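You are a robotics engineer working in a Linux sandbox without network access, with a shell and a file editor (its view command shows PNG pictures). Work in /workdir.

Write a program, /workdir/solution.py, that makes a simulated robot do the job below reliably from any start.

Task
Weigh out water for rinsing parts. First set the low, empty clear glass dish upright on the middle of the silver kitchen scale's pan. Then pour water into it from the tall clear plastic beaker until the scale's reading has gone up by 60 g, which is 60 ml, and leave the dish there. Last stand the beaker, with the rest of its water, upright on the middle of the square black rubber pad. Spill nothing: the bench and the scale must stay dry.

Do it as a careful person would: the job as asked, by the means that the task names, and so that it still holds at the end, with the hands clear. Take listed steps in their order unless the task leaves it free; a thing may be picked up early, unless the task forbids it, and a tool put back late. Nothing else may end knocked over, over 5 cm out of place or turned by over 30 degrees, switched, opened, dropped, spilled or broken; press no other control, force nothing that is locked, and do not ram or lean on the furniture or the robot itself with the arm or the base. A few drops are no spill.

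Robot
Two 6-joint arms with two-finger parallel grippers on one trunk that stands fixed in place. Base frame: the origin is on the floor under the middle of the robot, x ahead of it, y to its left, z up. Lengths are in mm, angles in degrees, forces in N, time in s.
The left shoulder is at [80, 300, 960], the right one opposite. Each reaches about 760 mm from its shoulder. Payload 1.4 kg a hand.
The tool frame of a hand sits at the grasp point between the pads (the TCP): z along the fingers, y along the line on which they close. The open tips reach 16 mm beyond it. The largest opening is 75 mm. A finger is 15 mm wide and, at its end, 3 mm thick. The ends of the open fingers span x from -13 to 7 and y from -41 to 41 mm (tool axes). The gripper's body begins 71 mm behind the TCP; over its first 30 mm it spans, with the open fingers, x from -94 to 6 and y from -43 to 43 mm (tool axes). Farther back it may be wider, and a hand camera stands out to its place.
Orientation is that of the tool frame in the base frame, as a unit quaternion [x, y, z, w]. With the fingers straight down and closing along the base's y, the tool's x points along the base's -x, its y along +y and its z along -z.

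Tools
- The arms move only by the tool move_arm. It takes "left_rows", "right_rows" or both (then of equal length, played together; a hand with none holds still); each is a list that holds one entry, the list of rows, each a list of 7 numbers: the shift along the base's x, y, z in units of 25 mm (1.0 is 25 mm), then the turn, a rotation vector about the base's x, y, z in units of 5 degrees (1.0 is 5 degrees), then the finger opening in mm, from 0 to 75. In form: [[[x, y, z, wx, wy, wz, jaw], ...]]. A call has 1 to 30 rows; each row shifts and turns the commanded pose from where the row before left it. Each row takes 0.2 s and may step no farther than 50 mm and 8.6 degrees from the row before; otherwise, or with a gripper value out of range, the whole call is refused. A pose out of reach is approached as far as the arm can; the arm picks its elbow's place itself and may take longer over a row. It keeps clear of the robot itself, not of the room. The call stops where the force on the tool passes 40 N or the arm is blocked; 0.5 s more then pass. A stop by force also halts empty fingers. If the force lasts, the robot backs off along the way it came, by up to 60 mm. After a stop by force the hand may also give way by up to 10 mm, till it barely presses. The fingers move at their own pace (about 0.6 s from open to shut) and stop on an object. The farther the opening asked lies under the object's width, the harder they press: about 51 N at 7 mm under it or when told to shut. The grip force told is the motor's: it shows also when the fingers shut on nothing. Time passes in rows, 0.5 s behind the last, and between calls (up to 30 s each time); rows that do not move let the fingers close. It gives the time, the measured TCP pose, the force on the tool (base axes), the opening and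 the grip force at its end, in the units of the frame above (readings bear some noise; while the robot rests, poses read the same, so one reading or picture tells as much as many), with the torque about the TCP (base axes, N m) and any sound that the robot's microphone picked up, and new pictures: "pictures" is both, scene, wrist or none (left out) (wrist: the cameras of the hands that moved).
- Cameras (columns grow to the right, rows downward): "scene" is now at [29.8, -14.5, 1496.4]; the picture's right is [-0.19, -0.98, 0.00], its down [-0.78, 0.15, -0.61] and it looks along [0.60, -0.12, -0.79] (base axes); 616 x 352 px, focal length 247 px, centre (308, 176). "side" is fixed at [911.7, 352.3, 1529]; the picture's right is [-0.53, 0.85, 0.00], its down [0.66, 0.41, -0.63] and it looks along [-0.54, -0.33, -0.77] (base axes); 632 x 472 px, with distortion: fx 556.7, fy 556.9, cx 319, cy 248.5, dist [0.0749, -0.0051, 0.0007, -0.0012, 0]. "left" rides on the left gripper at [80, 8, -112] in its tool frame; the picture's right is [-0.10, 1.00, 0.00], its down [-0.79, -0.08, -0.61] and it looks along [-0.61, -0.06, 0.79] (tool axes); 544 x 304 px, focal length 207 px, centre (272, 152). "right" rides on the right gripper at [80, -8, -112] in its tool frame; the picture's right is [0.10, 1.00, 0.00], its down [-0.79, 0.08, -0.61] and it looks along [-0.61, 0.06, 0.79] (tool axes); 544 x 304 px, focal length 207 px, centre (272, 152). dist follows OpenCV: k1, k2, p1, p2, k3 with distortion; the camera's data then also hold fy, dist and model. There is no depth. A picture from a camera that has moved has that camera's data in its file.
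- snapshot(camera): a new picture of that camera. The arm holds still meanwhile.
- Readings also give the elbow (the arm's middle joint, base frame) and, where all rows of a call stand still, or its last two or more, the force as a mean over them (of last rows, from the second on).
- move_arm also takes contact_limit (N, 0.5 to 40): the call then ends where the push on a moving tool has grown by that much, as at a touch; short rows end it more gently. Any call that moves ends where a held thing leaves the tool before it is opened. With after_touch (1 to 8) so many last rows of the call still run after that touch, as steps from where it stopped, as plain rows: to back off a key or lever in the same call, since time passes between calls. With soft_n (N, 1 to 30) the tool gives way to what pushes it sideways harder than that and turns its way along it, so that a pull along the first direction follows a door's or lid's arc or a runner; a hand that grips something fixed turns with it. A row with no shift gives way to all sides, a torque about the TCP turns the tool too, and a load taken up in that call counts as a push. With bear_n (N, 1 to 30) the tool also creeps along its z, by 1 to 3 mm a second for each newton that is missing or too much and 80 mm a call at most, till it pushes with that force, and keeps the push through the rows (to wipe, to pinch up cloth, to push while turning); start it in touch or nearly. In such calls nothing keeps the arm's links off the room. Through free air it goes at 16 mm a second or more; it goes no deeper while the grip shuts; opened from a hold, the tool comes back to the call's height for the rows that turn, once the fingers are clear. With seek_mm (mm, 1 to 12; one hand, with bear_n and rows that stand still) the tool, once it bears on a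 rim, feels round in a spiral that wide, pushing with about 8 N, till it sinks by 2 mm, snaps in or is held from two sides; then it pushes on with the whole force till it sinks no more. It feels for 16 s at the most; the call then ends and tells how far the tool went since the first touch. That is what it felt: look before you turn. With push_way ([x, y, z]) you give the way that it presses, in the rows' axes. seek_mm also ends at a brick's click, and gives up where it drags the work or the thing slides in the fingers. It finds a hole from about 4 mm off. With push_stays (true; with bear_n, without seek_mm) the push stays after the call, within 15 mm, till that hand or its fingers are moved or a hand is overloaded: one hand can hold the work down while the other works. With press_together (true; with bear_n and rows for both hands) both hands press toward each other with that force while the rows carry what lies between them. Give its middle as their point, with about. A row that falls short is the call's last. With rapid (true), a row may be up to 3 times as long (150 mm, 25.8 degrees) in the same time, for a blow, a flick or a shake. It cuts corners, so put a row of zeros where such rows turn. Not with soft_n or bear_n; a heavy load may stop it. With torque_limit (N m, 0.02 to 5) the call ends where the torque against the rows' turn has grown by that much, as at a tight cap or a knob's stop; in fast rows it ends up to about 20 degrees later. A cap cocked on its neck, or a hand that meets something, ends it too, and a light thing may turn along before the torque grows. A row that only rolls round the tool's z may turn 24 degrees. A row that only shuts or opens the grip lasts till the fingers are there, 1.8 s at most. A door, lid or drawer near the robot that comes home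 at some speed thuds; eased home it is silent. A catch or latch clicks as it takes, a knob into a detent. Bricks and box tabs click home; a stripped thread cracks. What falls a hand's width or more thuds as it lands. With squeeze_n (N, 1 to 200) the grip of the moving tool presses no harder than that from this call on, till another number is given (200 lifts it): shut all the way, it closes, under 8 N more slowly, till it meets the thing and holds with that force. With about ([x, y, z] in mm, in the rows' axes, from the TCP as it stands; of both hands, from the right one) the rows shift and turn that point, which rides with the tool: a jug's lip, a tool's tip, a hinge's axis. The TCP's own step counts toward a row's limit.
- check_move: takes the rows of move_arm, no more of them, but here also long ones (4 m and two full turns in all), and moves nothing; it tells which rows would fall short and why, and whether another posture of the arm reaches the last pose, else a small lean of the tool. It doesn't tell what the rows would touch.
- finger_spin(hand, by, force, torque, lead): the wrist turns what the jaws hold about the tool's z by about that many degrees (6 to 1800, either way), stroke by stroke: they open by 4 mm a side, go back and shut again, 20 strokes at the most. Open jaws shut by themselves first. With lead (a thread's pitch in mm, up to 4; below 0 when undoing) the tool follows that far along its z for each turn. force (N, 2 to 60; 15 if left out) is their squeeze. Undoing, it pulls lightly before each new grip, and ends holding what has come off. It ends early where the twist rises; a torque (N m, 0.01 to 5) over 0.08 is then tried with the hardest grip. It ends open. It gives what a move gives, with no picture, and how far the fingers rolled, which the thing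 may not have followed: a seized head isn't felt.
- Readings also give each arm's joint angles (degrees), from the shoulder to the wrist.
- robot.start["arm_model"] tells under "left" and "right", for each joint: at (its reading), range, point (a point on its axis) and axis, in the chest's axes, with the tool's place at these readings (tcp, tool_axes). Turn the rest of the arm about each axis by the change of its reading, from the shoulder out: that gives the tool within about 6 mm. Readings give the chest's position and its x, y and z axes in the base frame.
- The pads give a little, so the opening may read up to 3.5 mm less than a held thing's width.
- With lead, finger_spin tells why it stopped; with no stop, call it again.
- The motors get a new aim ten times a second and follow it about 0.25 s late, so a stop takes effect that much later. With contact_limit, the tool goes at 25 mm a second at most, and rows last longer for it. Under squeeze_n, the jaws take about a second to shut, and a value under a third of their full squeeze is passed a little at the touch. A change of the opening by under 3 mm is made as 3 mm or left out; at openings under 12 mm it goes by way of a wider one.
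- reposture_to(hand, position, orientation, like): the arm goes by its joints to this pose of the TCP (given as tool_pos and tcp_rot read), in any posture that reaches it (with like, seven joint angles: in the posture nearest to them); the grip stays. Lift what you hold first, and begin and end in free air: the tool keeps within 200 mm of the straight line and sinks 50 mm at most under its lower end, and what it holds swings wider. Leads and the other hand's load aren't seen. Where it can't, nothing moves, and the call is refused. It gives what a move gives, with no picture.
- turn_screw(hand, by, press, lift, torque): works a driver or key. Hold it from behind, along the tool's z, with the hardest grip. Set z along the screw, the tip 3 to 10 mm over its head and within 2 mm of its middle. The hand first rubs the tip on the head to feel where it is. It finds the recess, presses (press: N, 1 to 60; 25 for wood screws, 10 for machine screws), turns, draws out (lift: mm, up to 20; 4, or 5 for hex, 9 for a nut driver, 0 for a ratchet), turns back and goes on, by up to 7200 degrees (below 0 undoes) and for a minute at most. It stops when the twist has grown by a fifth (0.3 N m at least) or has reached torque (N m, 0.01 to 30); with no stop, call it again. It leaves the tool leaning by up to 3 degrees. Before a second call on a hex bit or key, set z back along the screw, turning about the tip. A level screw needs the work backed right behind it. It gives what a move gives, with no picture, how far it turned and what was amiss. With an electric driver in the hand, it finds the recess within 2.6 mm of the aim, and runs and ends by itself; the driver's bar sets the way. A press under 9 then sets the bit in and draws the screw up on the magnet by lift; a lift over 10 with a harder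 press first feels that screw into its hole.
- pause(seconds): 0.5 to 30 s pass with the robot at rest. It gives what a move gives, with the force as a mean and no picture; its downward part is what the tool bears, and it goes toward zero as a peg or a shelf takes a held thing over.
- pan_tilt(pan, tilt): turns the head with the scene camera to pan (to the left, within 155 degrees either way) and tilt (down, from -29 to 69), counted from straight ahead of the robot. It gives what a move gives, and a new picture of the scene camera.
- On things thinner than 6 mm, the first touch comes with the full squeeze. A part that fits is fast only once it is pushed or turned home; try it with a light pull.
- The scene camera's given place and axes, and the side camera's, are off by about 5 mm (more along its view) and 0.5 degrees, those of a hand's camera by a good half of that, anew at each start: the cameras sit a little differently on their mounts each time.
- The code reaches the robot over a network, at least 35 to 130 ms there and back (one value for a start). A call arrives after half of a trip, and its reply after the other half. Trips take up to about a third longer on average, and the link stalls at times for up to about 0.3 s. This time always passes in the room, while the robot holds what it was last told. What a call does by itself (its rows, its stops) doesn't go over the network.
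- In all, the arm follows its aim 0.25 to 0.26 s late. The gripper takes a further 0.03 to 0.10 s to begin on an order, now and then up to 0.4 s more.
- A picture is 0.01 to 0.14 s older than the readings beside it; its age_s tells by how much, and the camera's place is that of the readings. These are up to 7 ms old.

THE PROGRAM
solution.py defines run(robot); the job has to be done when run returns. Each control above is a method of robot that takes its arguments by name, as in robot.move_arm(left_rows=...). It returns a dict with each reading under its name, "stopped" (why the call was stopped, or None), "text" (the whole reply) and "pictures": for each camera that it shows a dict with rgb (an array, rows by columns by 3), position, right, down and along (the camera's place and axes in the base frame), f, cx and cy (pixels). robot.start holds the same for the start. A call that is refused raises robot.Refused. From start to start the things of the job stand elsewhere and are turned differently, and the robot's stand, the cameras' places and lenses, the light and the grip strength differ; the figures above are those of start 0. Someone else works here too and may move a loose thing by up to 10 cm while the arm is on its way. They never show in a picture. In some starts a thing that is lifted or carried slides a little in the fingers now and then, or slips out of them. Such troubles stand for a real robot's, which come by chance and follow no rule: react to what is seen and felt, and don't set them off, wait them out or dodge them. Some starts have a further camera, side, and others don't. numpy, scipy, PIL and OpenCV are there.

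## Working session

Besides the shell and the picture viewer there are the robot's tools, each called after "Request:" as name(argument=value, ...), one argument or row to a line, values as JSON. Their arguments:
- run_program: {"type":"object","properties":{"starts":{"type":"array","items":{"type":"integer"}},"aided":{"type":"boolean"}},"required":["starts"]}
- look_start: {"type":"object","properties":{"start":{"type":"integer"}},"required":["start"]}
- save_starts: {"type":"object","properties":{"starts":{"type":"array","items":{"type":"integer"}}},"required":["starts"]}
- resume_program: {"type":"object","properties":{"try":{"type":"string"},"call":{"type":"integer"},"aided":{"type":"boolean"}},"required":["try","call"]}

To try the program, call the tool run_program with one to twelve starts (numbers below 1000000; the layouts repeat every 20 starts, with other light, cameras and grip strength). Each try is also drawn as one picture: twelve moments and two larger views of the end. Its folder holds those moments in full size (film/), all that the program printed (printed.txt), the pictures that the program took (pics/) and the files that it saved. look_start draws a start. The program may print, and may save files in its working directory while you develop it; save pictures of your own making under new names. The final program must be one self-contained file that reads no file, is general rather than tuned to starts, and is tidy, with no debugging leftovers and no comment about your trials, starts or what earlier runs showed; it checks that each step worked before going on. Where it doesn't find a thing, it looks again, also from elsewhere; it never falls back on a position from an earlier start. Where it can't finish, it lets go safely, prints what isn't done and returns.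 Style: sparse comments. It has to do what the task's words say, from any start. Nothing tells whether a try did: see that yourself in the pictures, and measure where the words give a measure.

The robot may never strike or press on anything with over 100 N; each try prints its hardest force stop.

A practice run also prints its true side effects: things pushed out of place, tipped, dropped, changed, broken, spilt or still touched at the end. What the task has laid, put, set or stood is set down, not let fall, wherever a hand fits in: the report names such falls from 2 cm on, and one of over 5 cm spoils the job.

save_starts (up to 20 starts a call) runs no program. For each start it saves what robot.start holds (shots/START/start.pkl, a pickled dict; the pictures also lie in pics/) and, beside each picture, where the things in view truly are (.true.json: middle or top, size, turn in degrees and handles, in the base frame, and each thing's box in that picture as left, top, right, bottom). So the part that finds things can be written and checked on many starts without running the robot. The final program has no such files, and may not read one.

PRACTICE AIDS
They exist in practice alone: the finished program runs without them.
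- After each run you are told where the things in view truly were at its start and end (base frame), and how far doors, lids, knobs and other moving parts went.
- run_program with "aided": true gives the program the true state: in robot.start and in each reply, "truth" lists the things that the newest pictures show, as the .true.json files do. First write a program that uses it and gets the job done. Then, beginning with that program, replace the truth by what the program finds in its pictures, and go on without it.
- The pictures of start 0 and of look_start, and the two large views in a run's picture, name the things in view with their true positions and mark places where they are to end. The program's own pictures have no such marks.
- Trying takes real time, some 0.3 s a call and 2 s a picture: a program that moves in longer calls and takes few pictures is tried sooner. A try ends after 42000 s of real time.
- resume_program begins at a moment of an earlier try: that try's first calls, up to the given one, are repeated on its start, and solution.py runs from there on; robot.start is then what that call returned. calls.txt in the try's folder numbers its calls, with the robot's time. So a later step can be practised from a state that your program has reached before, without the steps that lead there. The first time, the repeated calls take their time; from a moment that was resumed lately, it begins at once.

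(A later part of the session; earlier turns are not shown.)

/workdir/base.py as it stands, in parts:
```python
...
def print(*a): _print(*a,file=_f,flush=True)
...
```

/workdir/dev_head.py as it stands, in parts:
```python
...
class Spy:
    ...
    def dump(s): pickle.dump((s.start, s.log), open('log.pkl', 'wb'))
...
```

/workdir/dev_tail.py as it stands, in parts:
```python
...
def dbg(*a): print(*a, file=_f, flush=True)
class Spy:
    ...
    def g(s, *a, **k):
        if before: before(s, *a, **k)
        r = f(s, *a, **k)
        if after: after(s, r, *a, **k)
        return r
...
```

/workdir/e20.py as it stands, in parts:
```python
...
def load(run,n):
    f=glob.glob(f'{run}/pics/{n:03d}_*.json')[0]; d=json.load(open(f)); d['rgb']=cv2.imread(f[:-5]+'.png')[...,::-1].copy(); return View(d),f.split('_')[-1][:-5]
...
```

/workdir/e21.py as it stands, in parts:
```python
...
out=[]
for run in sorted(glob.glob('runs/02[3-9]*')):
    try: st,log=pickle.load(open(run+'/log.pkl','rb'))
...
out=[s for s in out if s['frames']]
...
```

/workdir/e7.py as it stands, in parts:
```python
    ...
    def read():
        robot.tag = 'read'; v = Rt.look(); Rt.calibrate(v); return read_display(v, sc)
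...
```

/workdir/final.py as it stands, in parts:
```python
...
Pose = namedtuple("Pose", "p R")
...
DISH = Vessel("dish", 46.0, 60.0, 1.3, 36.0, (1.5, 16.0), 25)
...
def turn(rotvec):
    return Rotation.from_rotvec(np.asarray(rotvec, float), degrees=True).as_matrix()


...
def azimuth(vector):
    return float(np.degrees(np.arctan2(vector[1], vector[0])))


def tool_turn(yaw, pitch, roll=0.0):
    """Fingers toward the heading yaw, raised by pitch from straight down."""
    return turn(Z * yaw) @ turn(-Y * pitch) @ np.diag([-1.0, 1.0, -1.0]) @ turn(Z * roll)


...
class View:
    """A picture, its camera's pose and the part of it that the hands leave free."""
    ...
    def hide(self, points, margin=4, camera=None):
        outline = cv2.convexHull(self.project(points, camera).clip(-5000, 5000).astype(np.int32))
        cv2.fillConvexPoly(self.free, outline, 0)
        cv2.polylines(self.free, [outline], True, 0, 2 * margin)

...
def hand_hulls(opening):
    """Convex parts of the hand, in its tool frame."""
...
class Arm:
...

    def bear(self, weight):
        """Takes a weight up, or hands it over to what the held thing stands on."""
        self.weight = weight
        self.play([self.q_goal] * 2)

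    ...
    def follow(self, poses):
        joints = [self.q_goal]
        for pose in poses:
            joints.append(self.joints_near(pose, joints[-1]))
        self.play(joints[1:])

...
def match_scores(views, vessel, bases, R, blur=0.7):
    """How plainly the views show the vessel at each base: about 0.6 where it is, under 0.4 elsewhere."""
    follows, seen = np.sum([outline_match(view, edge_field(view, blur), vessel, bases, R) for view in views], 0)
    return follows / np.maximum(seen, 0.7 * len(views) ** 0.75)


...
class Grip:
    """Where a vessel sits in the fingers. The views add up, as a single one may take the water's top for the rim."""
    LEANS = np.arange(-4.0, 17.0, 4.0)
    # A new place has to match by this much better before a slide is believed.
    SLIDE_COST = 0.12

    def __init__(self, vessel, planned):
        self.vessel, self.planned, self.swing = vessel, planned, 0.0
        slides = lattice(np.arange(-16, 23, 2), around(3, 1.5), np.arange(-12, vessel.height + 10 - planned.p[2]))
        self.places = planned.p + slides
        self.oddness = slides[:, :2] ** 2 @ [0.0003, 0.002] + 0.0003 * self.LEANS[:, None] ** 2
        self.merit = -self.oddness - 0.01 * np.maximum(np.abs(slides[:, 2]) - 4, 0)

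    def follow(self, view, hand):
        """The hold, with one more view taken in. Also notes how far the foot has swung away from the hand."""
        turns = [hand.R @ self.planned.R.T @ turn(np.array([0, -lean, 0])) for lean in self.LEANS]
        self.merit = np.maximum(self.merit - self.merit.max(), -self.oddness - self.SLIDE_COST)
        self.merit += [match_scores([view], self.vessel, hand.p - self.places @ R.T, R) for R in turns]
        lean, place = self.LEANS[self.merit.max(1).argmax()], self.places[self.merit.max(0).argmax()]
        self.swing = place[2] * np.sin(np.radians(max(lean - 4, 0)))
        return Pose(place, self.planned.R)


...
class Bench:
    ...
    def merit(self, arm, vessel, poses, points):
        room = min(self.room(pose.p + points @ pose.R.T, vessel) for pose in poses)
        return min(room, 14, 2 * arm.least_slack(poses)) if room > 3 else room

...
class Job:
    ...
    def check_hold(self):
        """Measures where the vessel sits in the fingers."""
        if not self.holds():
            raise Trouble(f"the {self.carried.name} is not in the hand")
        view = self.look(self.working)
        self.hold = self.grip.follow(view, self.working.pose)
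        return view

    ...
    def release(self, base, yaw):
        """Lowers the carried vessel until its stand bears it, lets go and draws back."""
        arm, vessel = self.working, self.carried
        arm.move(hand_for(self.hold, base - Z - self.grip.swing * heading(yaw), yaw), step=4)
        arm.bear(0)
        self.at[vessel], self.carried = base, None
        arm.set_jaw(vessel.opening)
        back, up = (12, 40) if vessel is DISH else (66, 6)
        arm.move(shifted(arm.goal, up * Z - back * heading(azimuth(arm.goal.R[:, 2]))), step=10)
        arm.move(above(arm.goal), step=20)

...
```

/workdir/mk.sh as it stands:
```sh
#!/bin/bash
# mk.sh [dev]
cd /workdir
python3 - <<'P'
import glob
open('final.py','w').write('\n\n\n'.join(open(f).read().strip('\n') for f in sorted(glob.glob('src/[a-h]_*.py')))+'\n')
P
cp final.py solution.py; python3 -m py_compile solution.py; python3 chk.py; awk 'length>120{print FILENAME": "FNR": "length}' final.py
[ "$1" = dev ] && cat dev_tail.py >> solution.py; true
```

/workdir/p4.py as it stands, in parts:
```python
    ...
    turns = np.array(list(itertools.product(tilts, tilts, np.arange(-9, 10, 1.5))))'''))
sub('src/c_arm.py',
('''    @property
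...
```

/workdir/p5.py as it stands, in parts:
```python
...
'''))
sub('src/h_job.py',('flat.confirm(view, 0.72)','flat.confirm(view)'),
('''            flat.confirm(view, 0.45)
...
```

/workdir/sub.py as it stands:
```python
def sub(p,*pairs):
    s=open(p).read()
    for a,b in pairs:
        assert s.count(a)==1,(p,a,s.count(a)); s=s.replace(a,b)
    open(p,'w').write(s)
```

```bash
cd /workdir && grep -n "bear(" src/*.py && python3 - <<'P'
from sub import sub
sub('src/c_arm.py',('''    def bear(self, weight):
        """Takes a weight up, or hands it over to what the held thing stands on."""
        self.weight = weight
''','''    def unload(self):
        """Hands the held thing's weight over to what it stands on."""
        self.weight, self.trim[1:4] = 0.0, 0.0
'''))
sub('src/h_job.py',('arm.bear(0)','arm.unload()'))
sub('src/e_glass.py',('vessel.height + 10 - planned.p[2]','vessel.height + 16 - planned.p[2]'))
P
./mk.sh; sed -i "s#glob.glob('runs/02\[3-9\]\*')#glob.glob('runs/02[3-9]*')+glob.glob('runs/03*')#" e21.py && python3 e21.py && cat > e35.py <<'P'
import os; os.environ['OMP_NUM_THREADS']='1'; os.environ['OPENBLAS_NUM_THREADS']='1'
import sys,pickle,numpy as np
exec(open('final.py').read()); cv2.setNumThreads(1)
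for s in [s for s in pickle.load(open('held.pkl','rb')) if s['vessel']=='dish'][int(sys.argv[1])::2]:
    v=DISH
    planned=Pose(s['p'],tool_turn(0,s['pitch'])); m=Pose(*s['mount']); g=Grip(v,planned); out=[]
    for f in s['frames']:
        view=View(f['pic']); view.camera=m
        for hull in hand_hulls(f['w']): view.hide(hull,camera=m)
        p=g.follow(view,Pose(np.zeros(3),np.eye(3))).p
        out.append((p[0],p[2],g.swing,f['tilt'],f['est'][2]+f['err'][2],f['w'],g.LEANS[g.merit.max(1).argmax()]))
    o=np.array(out,float); ze=o[:,1]-o[:,4]
    I=lambda a:' '.join('%d'%x for x in np.round(a))
    print(s['run'][5:],s['side'][0],s['pitch'],'| x',I(o[:,0]),'| z',I(o[:,1]),'| zerr',I(ze),'| lean',I(o[:,6]),'| tilt',I(o[:,3]),'| w',o[0,5],o[-1,5],flush=True)
P
(python3 e35.py 0 > o0.txt & python3 e35.py 1 > o1.txt; wait); sort o0.txt o1.txt
```

```text
src/c_arm.py:134:    def bear(self, weight):
src/h_job.py:181:        arm.bear(0)
undefined set() attrs set()
unused [] []
99 1038 1038
023_start133 r 56 | x 2 0 -2 -2 -2 | z 50 51 54 54 54 | zerr -4 -5 0 -2 -1 | lean 4 4 0 0 0 | tilt 1 1 1 1 1 | w 5.4 5.4
023_start139 l 50 | x 2 2 -2 -2 -2 | z 51 51 51 51 51 | zerr 0 -2 -3 -1 0 | lean 0 0 0 0 0 | tilt 1 1 1 1 1 | w 5.5 5.5
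023_start140 l 56 | x -2 -2 -2 -2 -2 | z 51 51 51 51 51 | zerr 0 -1 -1 0 1 | lean 0 0 0 0 0 | tilt 2 2 2 1 1 | w 6.1 6.1
023_start141 l 56 | x -2 -2 -2 -2 -6 | z 56 56 56 56 58 | zerr -3 -4 -3 -1 -1 | lean 4 4 4 4 0 | tilt 1 1 0 1 1 | w 5.2 5.2
023_start142 r 56 | x 2 4 4 4 4 | z 50 46 46 45 45 | zerr -1 -6 -6 -7 -9 | lean 0 8 8 8 8 | tilt 2 2 3 3 2 | w 5.9 5.9
023_start143 l 56 | x 0 0 0 0 0 | z 49 49 49 49 49 | zerr -1 -2 -2 -2 0 | lean 0 0 0 0 0 | tilt 2 2 2 3 2 | w 6.1 6.1
023_start144 l 61 | x 6 | z 54 | zerr 2 | lean 0 | tilt 1 | w 7.0 7.0
023_start144 r 50 | x 0 2 2 2 2 | z 49 51 51 51 51 | zerr -2 1 0 0 0 | lean 0 0 0 0 0 | tilt 0 1 1 1 1 | w 6.3 6.3
023_start145 l 61 | x 0 | z 52 | zerr 0 | lean 0 | tilt 1 | w 6.4 6.4
023_start145 r 61 | x 4 -2 0 0 4 | z 53 52 52 52 53 | zerr 2 -1 -1 -2 -2 | lean 0 4 4 4 4 | tilt 2 3 2 3 3 | w 6.2 5.7
023_start146 l 61 | x 2 2 2 2 2 | z 50 50 50 50 50 | zerr -2 -3 -2 -2 0 | lean 0 0 0 0 0 | tilt 0 1 1 0 1 | w 7.4 7.4
023_start147 l 50 | x -8 -8 -8 -2 -2 | z 59 59 59 59 59 | zerr -1 0 -1 -1 -1 | lean 0 0 0 0 0 | tilt 1 0 1 1 1 | w 4.8 5.2
025_start208 l 61 | x 4 0 0 4 4 | z 54 52 52 54 54 | zerr 1 -2 0 1 1 | lean 0 0 0 0 0 | tilt 0 1 1 1 0 | w 7.2 7.2
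025_start215 l 56 | x 4 -2 0 -4 -4 | z 48 54 56 55 55 | zerr -8 -3 0 1 2 | lean 8 0 4 0 0 | tilt 0 1 1 0 1 | w 6.0 6.0
026_start208 l 50 | x 4 4 4 4 | z 49 49 49 49 | zerr 0 0 2 2 | lean 0 0 0 0 | tilt 0 0 0 0 | w 6.9 6.9
026_start208 r 61 | x -2 -2 -2 2 2 2 -2 | z 55 55 55 56 56 56 55 | zerr 1 -1 0 -3 -2 0 0 | lean 0 0 0 0 0 0 0 | tilt 0 0 0 0 1 0 1 | w 6.3 6.0
026_start215 l 61 | x 6 0 0 0 0 | z 54 53 53 53 53 | zerr 0 -2 -1 0 0 | lean 0 0 0 0 0 | tilt 0 1 1 1 1 | w 7.3 7.2
026_start220 r 61 | x 6 2 2 4 2 4 | z 54 52 52 54 55 54 | zerr 1 -1 -1 -6 -4 -5 | lean 0 0 0 4 8 8 | tilt 0 0 0 3 7 7 | w 7.0 5.9
026_start223 l 56 | x -2 | z 56 | zerr -1 | lean 0 | tilt 0 | w 4.8 4.8
026_start223 l 61 | x 0 0 0 0 0 | z 51 51 51 51 51 | zerr -1 -6 -1 0 1 | lean 0 0 0 0 0 | tilt 0 1 0 1 1 | w 7.2 7.2
026_start224 l 61 | x -4 | z 56 | zerr 4 | lean 0 | tilt 1 | w 6.2 6.2
026_start224 r 50 | x -4 0 0 0 0 | z 54 55 55 55 55 | zerr 0 0 -1 -2 -1 | lean 0 0 0 0 0 | tilt 0 1 1 1 1 | w 5.4 5.4
026_start225 l 61 | x 4 4 4 4 4 | z 54 54 54 54 54 | zerr 1 3 1 3 1 | lean 0 0 0 0 0 | tilt 0 0 1 0 0 | w 7.3 7.3
026_start228 r 61 | x 2 2 -2 4 4 4 | z 51 51 53 53 53 53 | zerr -1 -3 -1 -2 0 0 | lean 0 0 4 4 4 4 | tilt 0 1 4 4 4 4 | w 7.6 6.8
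026_start229 l 61 | x 2 2 2 2 2 | z 50 50 50 50 50 | zerr -3 -4 -3 -1 -1 | lean 0 0 0 0 0 | tilt 1 1 1 1 1 | w 7.2 7.2
026_start235 l 61 | x 8 2 2 8 8 | z 53 51 51 53 53 | zerr 0 -4 -2 2 2 | lean 0 0 0 0 0 | tilt 1 1 1 1 1 | w 7.5 7.5
026_start236 r 61 | x 0 0 0 0 2 | z 51 51 51 51 53 | zerr -1 -5 -2 -2 -1 | lean 0 0 0 0 4 | tilt 1 1 0 1 1 | w 8.0 8.0
027_start208 r 61 | x 2 0 0 0 6 | z 52 52 52 52 53 | zerr 1 -1 -1 -2 0 | lean 0 0 0 0 0 | tilt 0 0 0 1 1 | w 6.9 6.9
027_start221 l 50 | x 2 2 2 2 4 | z 44 44 44 44 42 | zerr -1 -2 -1 -1 -2 | lean 0 0 0 0 4 | tilt 2 1 2 2 2 | w 7.2 7.2
027_start221 l 50 | x 4 4 4 2 | z 50 51 51 52 | zerr -1 -1 0 1 | lean 0 0 0 0 | tilt 0 1 1 0 | w 6.0 6.0
027_start222 r 56 | x -2 -2 -2 2 2 | z 53 53 53 54 54 | zerr 0 -2 -2 -1 0 | lean 0 0 0 0 0 | tilt 1 1 1 2 2 | w 5.5 5.5
027_start223 l 56 | x -2 0 -4 0 0 | z 54 53 56 53 53 | zerr -2 -4 -1 -4 -2 | lean 4 4 0 4 4 | tilt 1 2 2 2 2 | w 4.8 4.8
027_start226 l 61 | x 4 0 0 0 0 | z 53 52 52 52 52 | zerr 0 -2 -2 -1 1 | lean 0 0 0 0 0 | tilt 0 0 0 0 0 | w 7.0 7.0
027_start237 l 50 | x -4 -2 2 2 2 | z 53 52 52 52 52 | zerr 1 -2 0 1 0 | lean 0 0 0 0 0 | tilt 0 0 1 1 0 | w 5.9 5.9
027_start237 r 56 | x -2 -2 -2 -2 | z 50 50 50 50 | zerr -2 -2 1 1 | lean 0 0 0 0 | tilt 1 2 1 1 | w 6.5 6.5
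029_start301 l 50 | x 0 -2 0 0 -2 | z 56 57 57 57 58 | zerr 0 -2 -1 -1 1 | lean 0 0 0 4 4 | tilt 0 0 0 3 3 | w 5.1 4.6
029_start302 r 56 | x 4 2 2 2 2 | z 43 46 46 46 45 | zerr -6 -6 -4 -5 -6 | lean 8 8 8 8 8 | tilt 2 3 3 3 3 | w 6.9 6.2
029_start309 l 61 | x 4 2 0 0 0 | z 50 50 49 49 49 | zerr -1 -2 -2 -1 0 | lean 0 0 0 0 0 | tilt 1 0 0 0 0 | w 7.9 7.7
029_start310 r 56 | x 0 0 0 0 2 2 | z 52 52 52 52 55 55 | zerr -2 -5 -4 -4 -1 0 | lean 4 4 4 4 0 0 | tilt 0 1 1 0 0 0 | w 5.9 5.9
029_start311 l 50 | x 0 0 4 4 4 | z 49 48 49 49 49 | zerr 0 -1 0 1 0 | lean 0 0 0 0 0 | tilt 0 1 0 0 0 | w 6.2 6.2
029_start312 l 50 | x 0 0 0 0 | z 54 54 54 54 | zerr 1 0 1 1 | lean 0 0 0 0 | tilt 1 0 1 0 | w 5.8 5.8
029_start312 l 61 | x 4 2 2 2 2 | z 49 49 49 49 49 | zerr -4 -7 1 2 2 | lean 0 0 0 0 0 | tilt 3 3 3 3 3 | w 8.2 8.2
030_start301 l 50 | x -2 2 -4 -4 -4 2 | z 51 52 61 60 59 71 | zerr -1 -2 -14 -17 -17 -1 | lean 0 0 -4 -4 -4 0 | tilt 1 1 5 5 4 0 | w 5.1 2.2
030_start313 l 50 | x 4 4 4 4 | z 49 49 49 49 | zerr 0 -2 -2 -1 | lean 0 0 0 0 | tilt 1 1 1 1 | w 5.7 5.7
030_start313 r 56 | x 4 4 -2 -2 -2 8 | z 46 46 52 52 52 47 | zerr -7 -7 0 -1 -1 -6 | lean 8 8 0 0 0 8 | tilt 2 2 2 2 2 2 | w 5.7 5.7
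```

```bash
cd /workdir && cat > e36.py <<'P'
import os; os.environ['OMP_NUM_THREADS']='1'; os.environ['OPENBLAS_NUM_THREADS']='1'
import sys,pickle,numpy as np
exec(open('final.py').read()); cv2.setNumThreads(1)
out=[]
for s in [s for s in pickle.load(open('held.pkl','rb')) if s['vessel']=='dish'][int(sys.argv[1])::2]:
    v=DISH
    planned=Pose(s['p'],tool_turn(0,s['pitch'])); m=Pose(*s['mount']); g=Grip(v,planned); fr=[]
    for f in s['frames']:
        view=View(f['pic']); view.camera=m
        for hull in hand_hulls(f['w']): view.hide(hull,camera=m)
        turns=[planned.R.T @ turn(np.array([0, -lean, 0])) for lean in g.LEANS]
        sc=np.array([match_scores([view], v, -g.places @ R.T, R) for R in turns],np.float32)
        yaw=azimuth(np.array(f['pic']['along']))
        e=turn(Z*yaw).T@f['err']
        fr.append((sc,f['est']+e,f['tilt'],f['w']))   # true hold, judged at the dish's middle
    out.append((s['run'][5:],s['p'],g.places,fr))
pickle.dump(out,open(f'heldS{sys.argv[1]}.pkl','wb'))
P
(python3 e36.py 0 & python3 e36.py 1; wait); cat > e37.py <<'P'
import pickle,numpy as np
np.set_printoptions(precision=1,suppress=True,linewidth=200)
D=pickle.load(open('heldS0.pkl','rb'))+pickle.load(open('heldS1.pkl','rb'))
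LE=np.arange(-4.,17,4)
def run(kl,kx,cost,show=False):
    E=[];A=[]
    for name,p,places,fr in D:
        sl=places-p
        odd=sl[:,:2]**2@[kx,0.002]+kl*LE[:,None]**2
        merit=-odd-0.01*np.maximum(np.abs(sl[:,2])-4,0)
        for sc,true,tilt,w in fr:
            merit=np.maximum(merit-merit.max(),-odd-cost)+sc
            lean,place=LE[merit.max(1).argmax()],places[merit.max(0).argmax()]
            e=true-place; A.append(e)
        if len(fr)>1:
            e=e.copy(); e[0]+=place[2]*np.sin(np.radians(max(lean-4,0))); E.append(e)
            if show and np.abs(e).max()>4: print(name,e,lean,tilt)
    E=np.array(E);A=np.array(A)
    print(kl,kx,cost,'last mean',E.mean(0),'sd',E.std(0),'max',np.abs(E).max(0),'| all z sd %.1f max %.1f'%(A[:,2].std(),np.abs(A[:,2]).max()))
run(.0003,.0003,.12,True)
for kl in (.0003,.001,.003,1):
    for kx in (.0003,.001): run(kl,kx,.12)
run(1,.0003,.12,True)
P
python3 e37.py
```

```text
023_start133 [ 4.  -0.3  0.8] 0.0 1.0
023_start142 [ 2.3 -0.   8.7] 8.0 2.0
026_start215 [ 3.5 -4.7  0.5] 0.0 1.0
026_start236 [ 3.6 -7.1  1.3] 4.0 1.0
029_start302 [3.8 2.4 6.5] 8.0 3.0
029_start312 [ 5.7  0.1 -1.5] 0.0 3.0
030_start301 [-4.   1.2  0.7] 0.0 0.0
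025_start215 [ 5.1 -1.1 -1.6] 0.0 1.0
026_start220 [-1.6  3.8  5.2] 8.0 7.0
026_start228 [-4.2 -0.7  0.1] 4.0 4.0
027_start237 [ 7.6 -1.5 -0.6] 0.0 1.0
029_start309 [ 4.7 -1.5 -0.1] 0.0 0.0
030_start313 [-2.2  2.5  5.6] 8.0 2.0
0.0003 0.0003 0.12 last mean [ 0.5 -0.   0.6] sd [3.  2.1 2.2] max [7.6 7.1 8.7] | all z sd 2.8 max 17.1
0.0003 0.0003 0.12 last mean [ 0.5 -0.   0.6] sd [3.  2.1 2.2] max [7.6 7.1 8.7] | all z sd 2.8 max 17.1
0.0003 0.001 0.12 last mean [0.5 0.1 0.5] sd [3.1 2.1 2.2] max [7.6 7.1 8.7] | all z sd 2.7 max 17.1
0.001 0.0003 0.12 last mean [ 0.5 -0.   0.6] sd [3.  2.1 2.2] max [7.6 7.1 8.7] | all z sd 2.7 max 17.1
0.001 0.001 0.12 last mean [ 0.8 -0.   0.3] sd [2.9 2.1 2. ] max [7.6 7.1 8.7] | all z sd 2.6 max 17.1
0.003 0.0003 0.12 last mean [ 0.8 -0.   0.3] sd [3.  2.1 1.7] max [7.6 7.1 6.5] | all z sd 2.4 max 17.1
0.003 0.001 0.12 last mean [ 0.8 -0.   0.3] sd [3.  2.1 1.7] max [7.6 7.1 6.5] | all z sd 2.4 max 17.1
1 0.0003 0.12 last mean [ 1.2 -0.  -0.2] sd [3.  2.1 1.7] max [7.8 7.1 6.9] | all z sd 2.4 max 17.1
1 0.001 0.12 last mean [ 1.  -0.1 -0.1] sd [2.8 2.1 1.3] max [7.6 7.1 3.7] | all z sd 2.4 max 17.1
023_start133 [ 4.  -0.3  0.8] 0.0 1.0
026_start215 [ 3.5 -4.7  0.5] 0.0 1.0
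026_start236 [ 5.6 -7.1  3.3] 0.0 1.0
029_start312 [ 5.7  0.1 -1.5] 0.0 3.0
030_start301 [-4.   1.2  0.7] 0.0 0.0
025_start215 [ 5.1 -1.1 -1.6] 0.0 1.0
026_start228 [ 7.8  2.3 -6.9] 0.0 4.0
027_start237 [ 7.6 -1.5 -0.6] 0.0 1.0
029_start309 [ 4.7 -1.5 -0.1] 0.0 0.0
1 0.0003 0.12 last mean [ 1.2 -0.  -0.2] sd [3.  2.1 1.7] max [7.8 7.1 6.9] | all z sd 2.4 max 17.1
```

```bash
cd /workdir && python3 - <<'P'
import pickle,numpy as np,glob,re
rows=[]
for f in sorted(glob.glob('runs/0[12]*/dbg.txt')+glob.glob('runs/03*/dbg.txt')):
    pitch=None
    for l in open(f):
        m=re.match(r'take dish (\w+) \S+ \[(.*?)\] (\d+)',l)
        if m: pitch=int(m[3])
        m=re.match(r'dish (\d+) held ([\d.-]+) ([\d.-]+) \[(.*?)\] w (\S+).*err \[(.*?)\] tilt (\S+)',l)
        if m:
            try: rows.append((float(m[5]),float(m[4].split()[2])+float(m[6].split()[2]),pitch or 0,float(m[7]),f))
            except Exception: pass
a=np.array([r[:4] for r in rows]); print(len(a))
for lo,hi in ((0,2.5),(2.5,3),(3,3.5),(3.5,4),(4,4.5),(4.5,5),(5,6),(6,7),(7,16)):
    u=a[(a[:,0]>=lo)&(a[:,0]<hi)]
    if len(u): print(lo,hi,len(u),'z',np.percentile(u[:,1],[0,50,100]).round(),'pitch',sorted(set(u[:,2])),'tilt max',u[:,3].max(), sorted({r[4][5:-8] for r in rows if lo<=r[0]<hi})[:6] if hi<=4.5 else '')
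P
```

```text
478
0 2.5 4 z [72. 75. 77.] pitch [np.float64(50.0)] tilt max 5.0 ['030_start301']
4 4.5 7 z [55. 58. 61.] pitch [np.float64(50.0), np.float64(56.0)] tilt max 2.0 ['016_start1', '021_start121']
4.5 5 17 z [52. 55. 60.] pitch [np.float64(50.0), np.float64(56.0)] tilt max 3.0 
5 6 146 z [49. 53. 62.] pitch [np.float64(50.0), np.float64(56.0), np.float64(61.0)] tilt max 8.0 
6 7 177 z [47. 52. 65.] pitch [np.float64(50.0), np.float64(56.0), np.float64(61.0)] tilt max 12.0 
7 16 127 z [43. 52. 57.] pitch [np.float64(50.0), np.float64(56.0), np.float64(61.0)] tilt max 3.0 
```

```bash
cd /workdir && python3 - <<'P'
from sub import sub
sub('src/e_glass.py',
('''    SLIDE_COST = 0.12
''','''    SLIDE_COST = 0.12
    # The pads span the curve of the dish's wall, so they shut this far only where their very tips hold it.
    TIP_OPENING = 3.2
'''),
('def follow(self, view, hand):','def follow(self, view, hand, opening):'),
('''for R in turns]
        lean,''','''for R in turns]
        if opening < self.TIP_OPENING:
            self.merit -= self.places[:, 2] < self.vessel.height + 11
        lean,'''))
sub('src/h_job.py',('self.grip.follow(view, self.working.pose)','self.grip.follow(view, self.working.pose, self.working.opening)'))
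P
./mk.sh; cmp final.py solution.py && echo same; sed -i "s/Pose(np.zeros(3),np.eye(3))).p/Pose(np.zeros(3),np.eye(3)),f['w']).p/" e35.py e33.py; sed "s/if s\['vessel'\]=='dish'\]/if s['vessel']=='dish' and '030_' in s['run']]/; s/\[int(sys.argv\[1\])::2\]//" e35.py > e_tmp.py; python3 e_tmp.py; cat pp.py
```

```text
undefined set() attrs set()
unused [] []
same
030_start301 l 50 | x -2 2 6 10 -4 2 | z 51 52 71 74 75 71 | zerr -1 -2 -4 -3 -1 -1 | lean 0 0 8 12 -4 0 | tilt 1 1 5 5 4 0 | w 5.1 2.2
030_start313 r 56 | x 4 4 -2 -2 -2 8 | z 46 46 52 52 52 47 | zerr -7 -7 0 -1 -1 -6 | lean 8 8 0 0 0 8 | tilt 2 2 2 2 2 2 | w 5.7 5.7
030_start313 l 50 | x 4 4 4 4 | z 49 49 49 49 | zerr 0 -2 -2 -1 | lean 0 0 0 0 | tilt 1 1 1 1 | w 5.7 5.7
# pp.py run ncols scale name... -> v/a.png   (from pics/)
import sys,glob,cv2,numpy as np
run=sys.argv[1]; nc=int(sys.argv[2]); sc=float(sys.argv[3]); ims=[]
for a in sys.argv[4:]:
    for f in sorted(glob.glob(f'{run}/pics/{int(a):03d}_*.png')):
        im=cv2.imread(f); n=f.split('/')[-1][:-4]
        if 'left' in n or 'right' in n: im=im[::-1,::-1]
        k=sc*544/im.shape[1]
        im=cv2.resize(im,None,fx=k,fy=k,interpolation=cv2.INTER_CUBIC); cv2.putText(im,n,(5,15),0,0.5,(0,255,255),1); ims.append(im)
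h=max(i.shape[0] for i in ims); w=max(i.shape[1] for i in ims)
ims=[np.pad(i,((0,h-i.shape[0]),(0,w-i.shape[1]),(0,0))) for i in ims]
while len(ims)%nc: ims.append(ims[0]*0)
cv2.imwrite('v/a.png',np.vstack([np.hstack(ims[i:i+nc]) for i in range(0,len(ims),nc)]))
```

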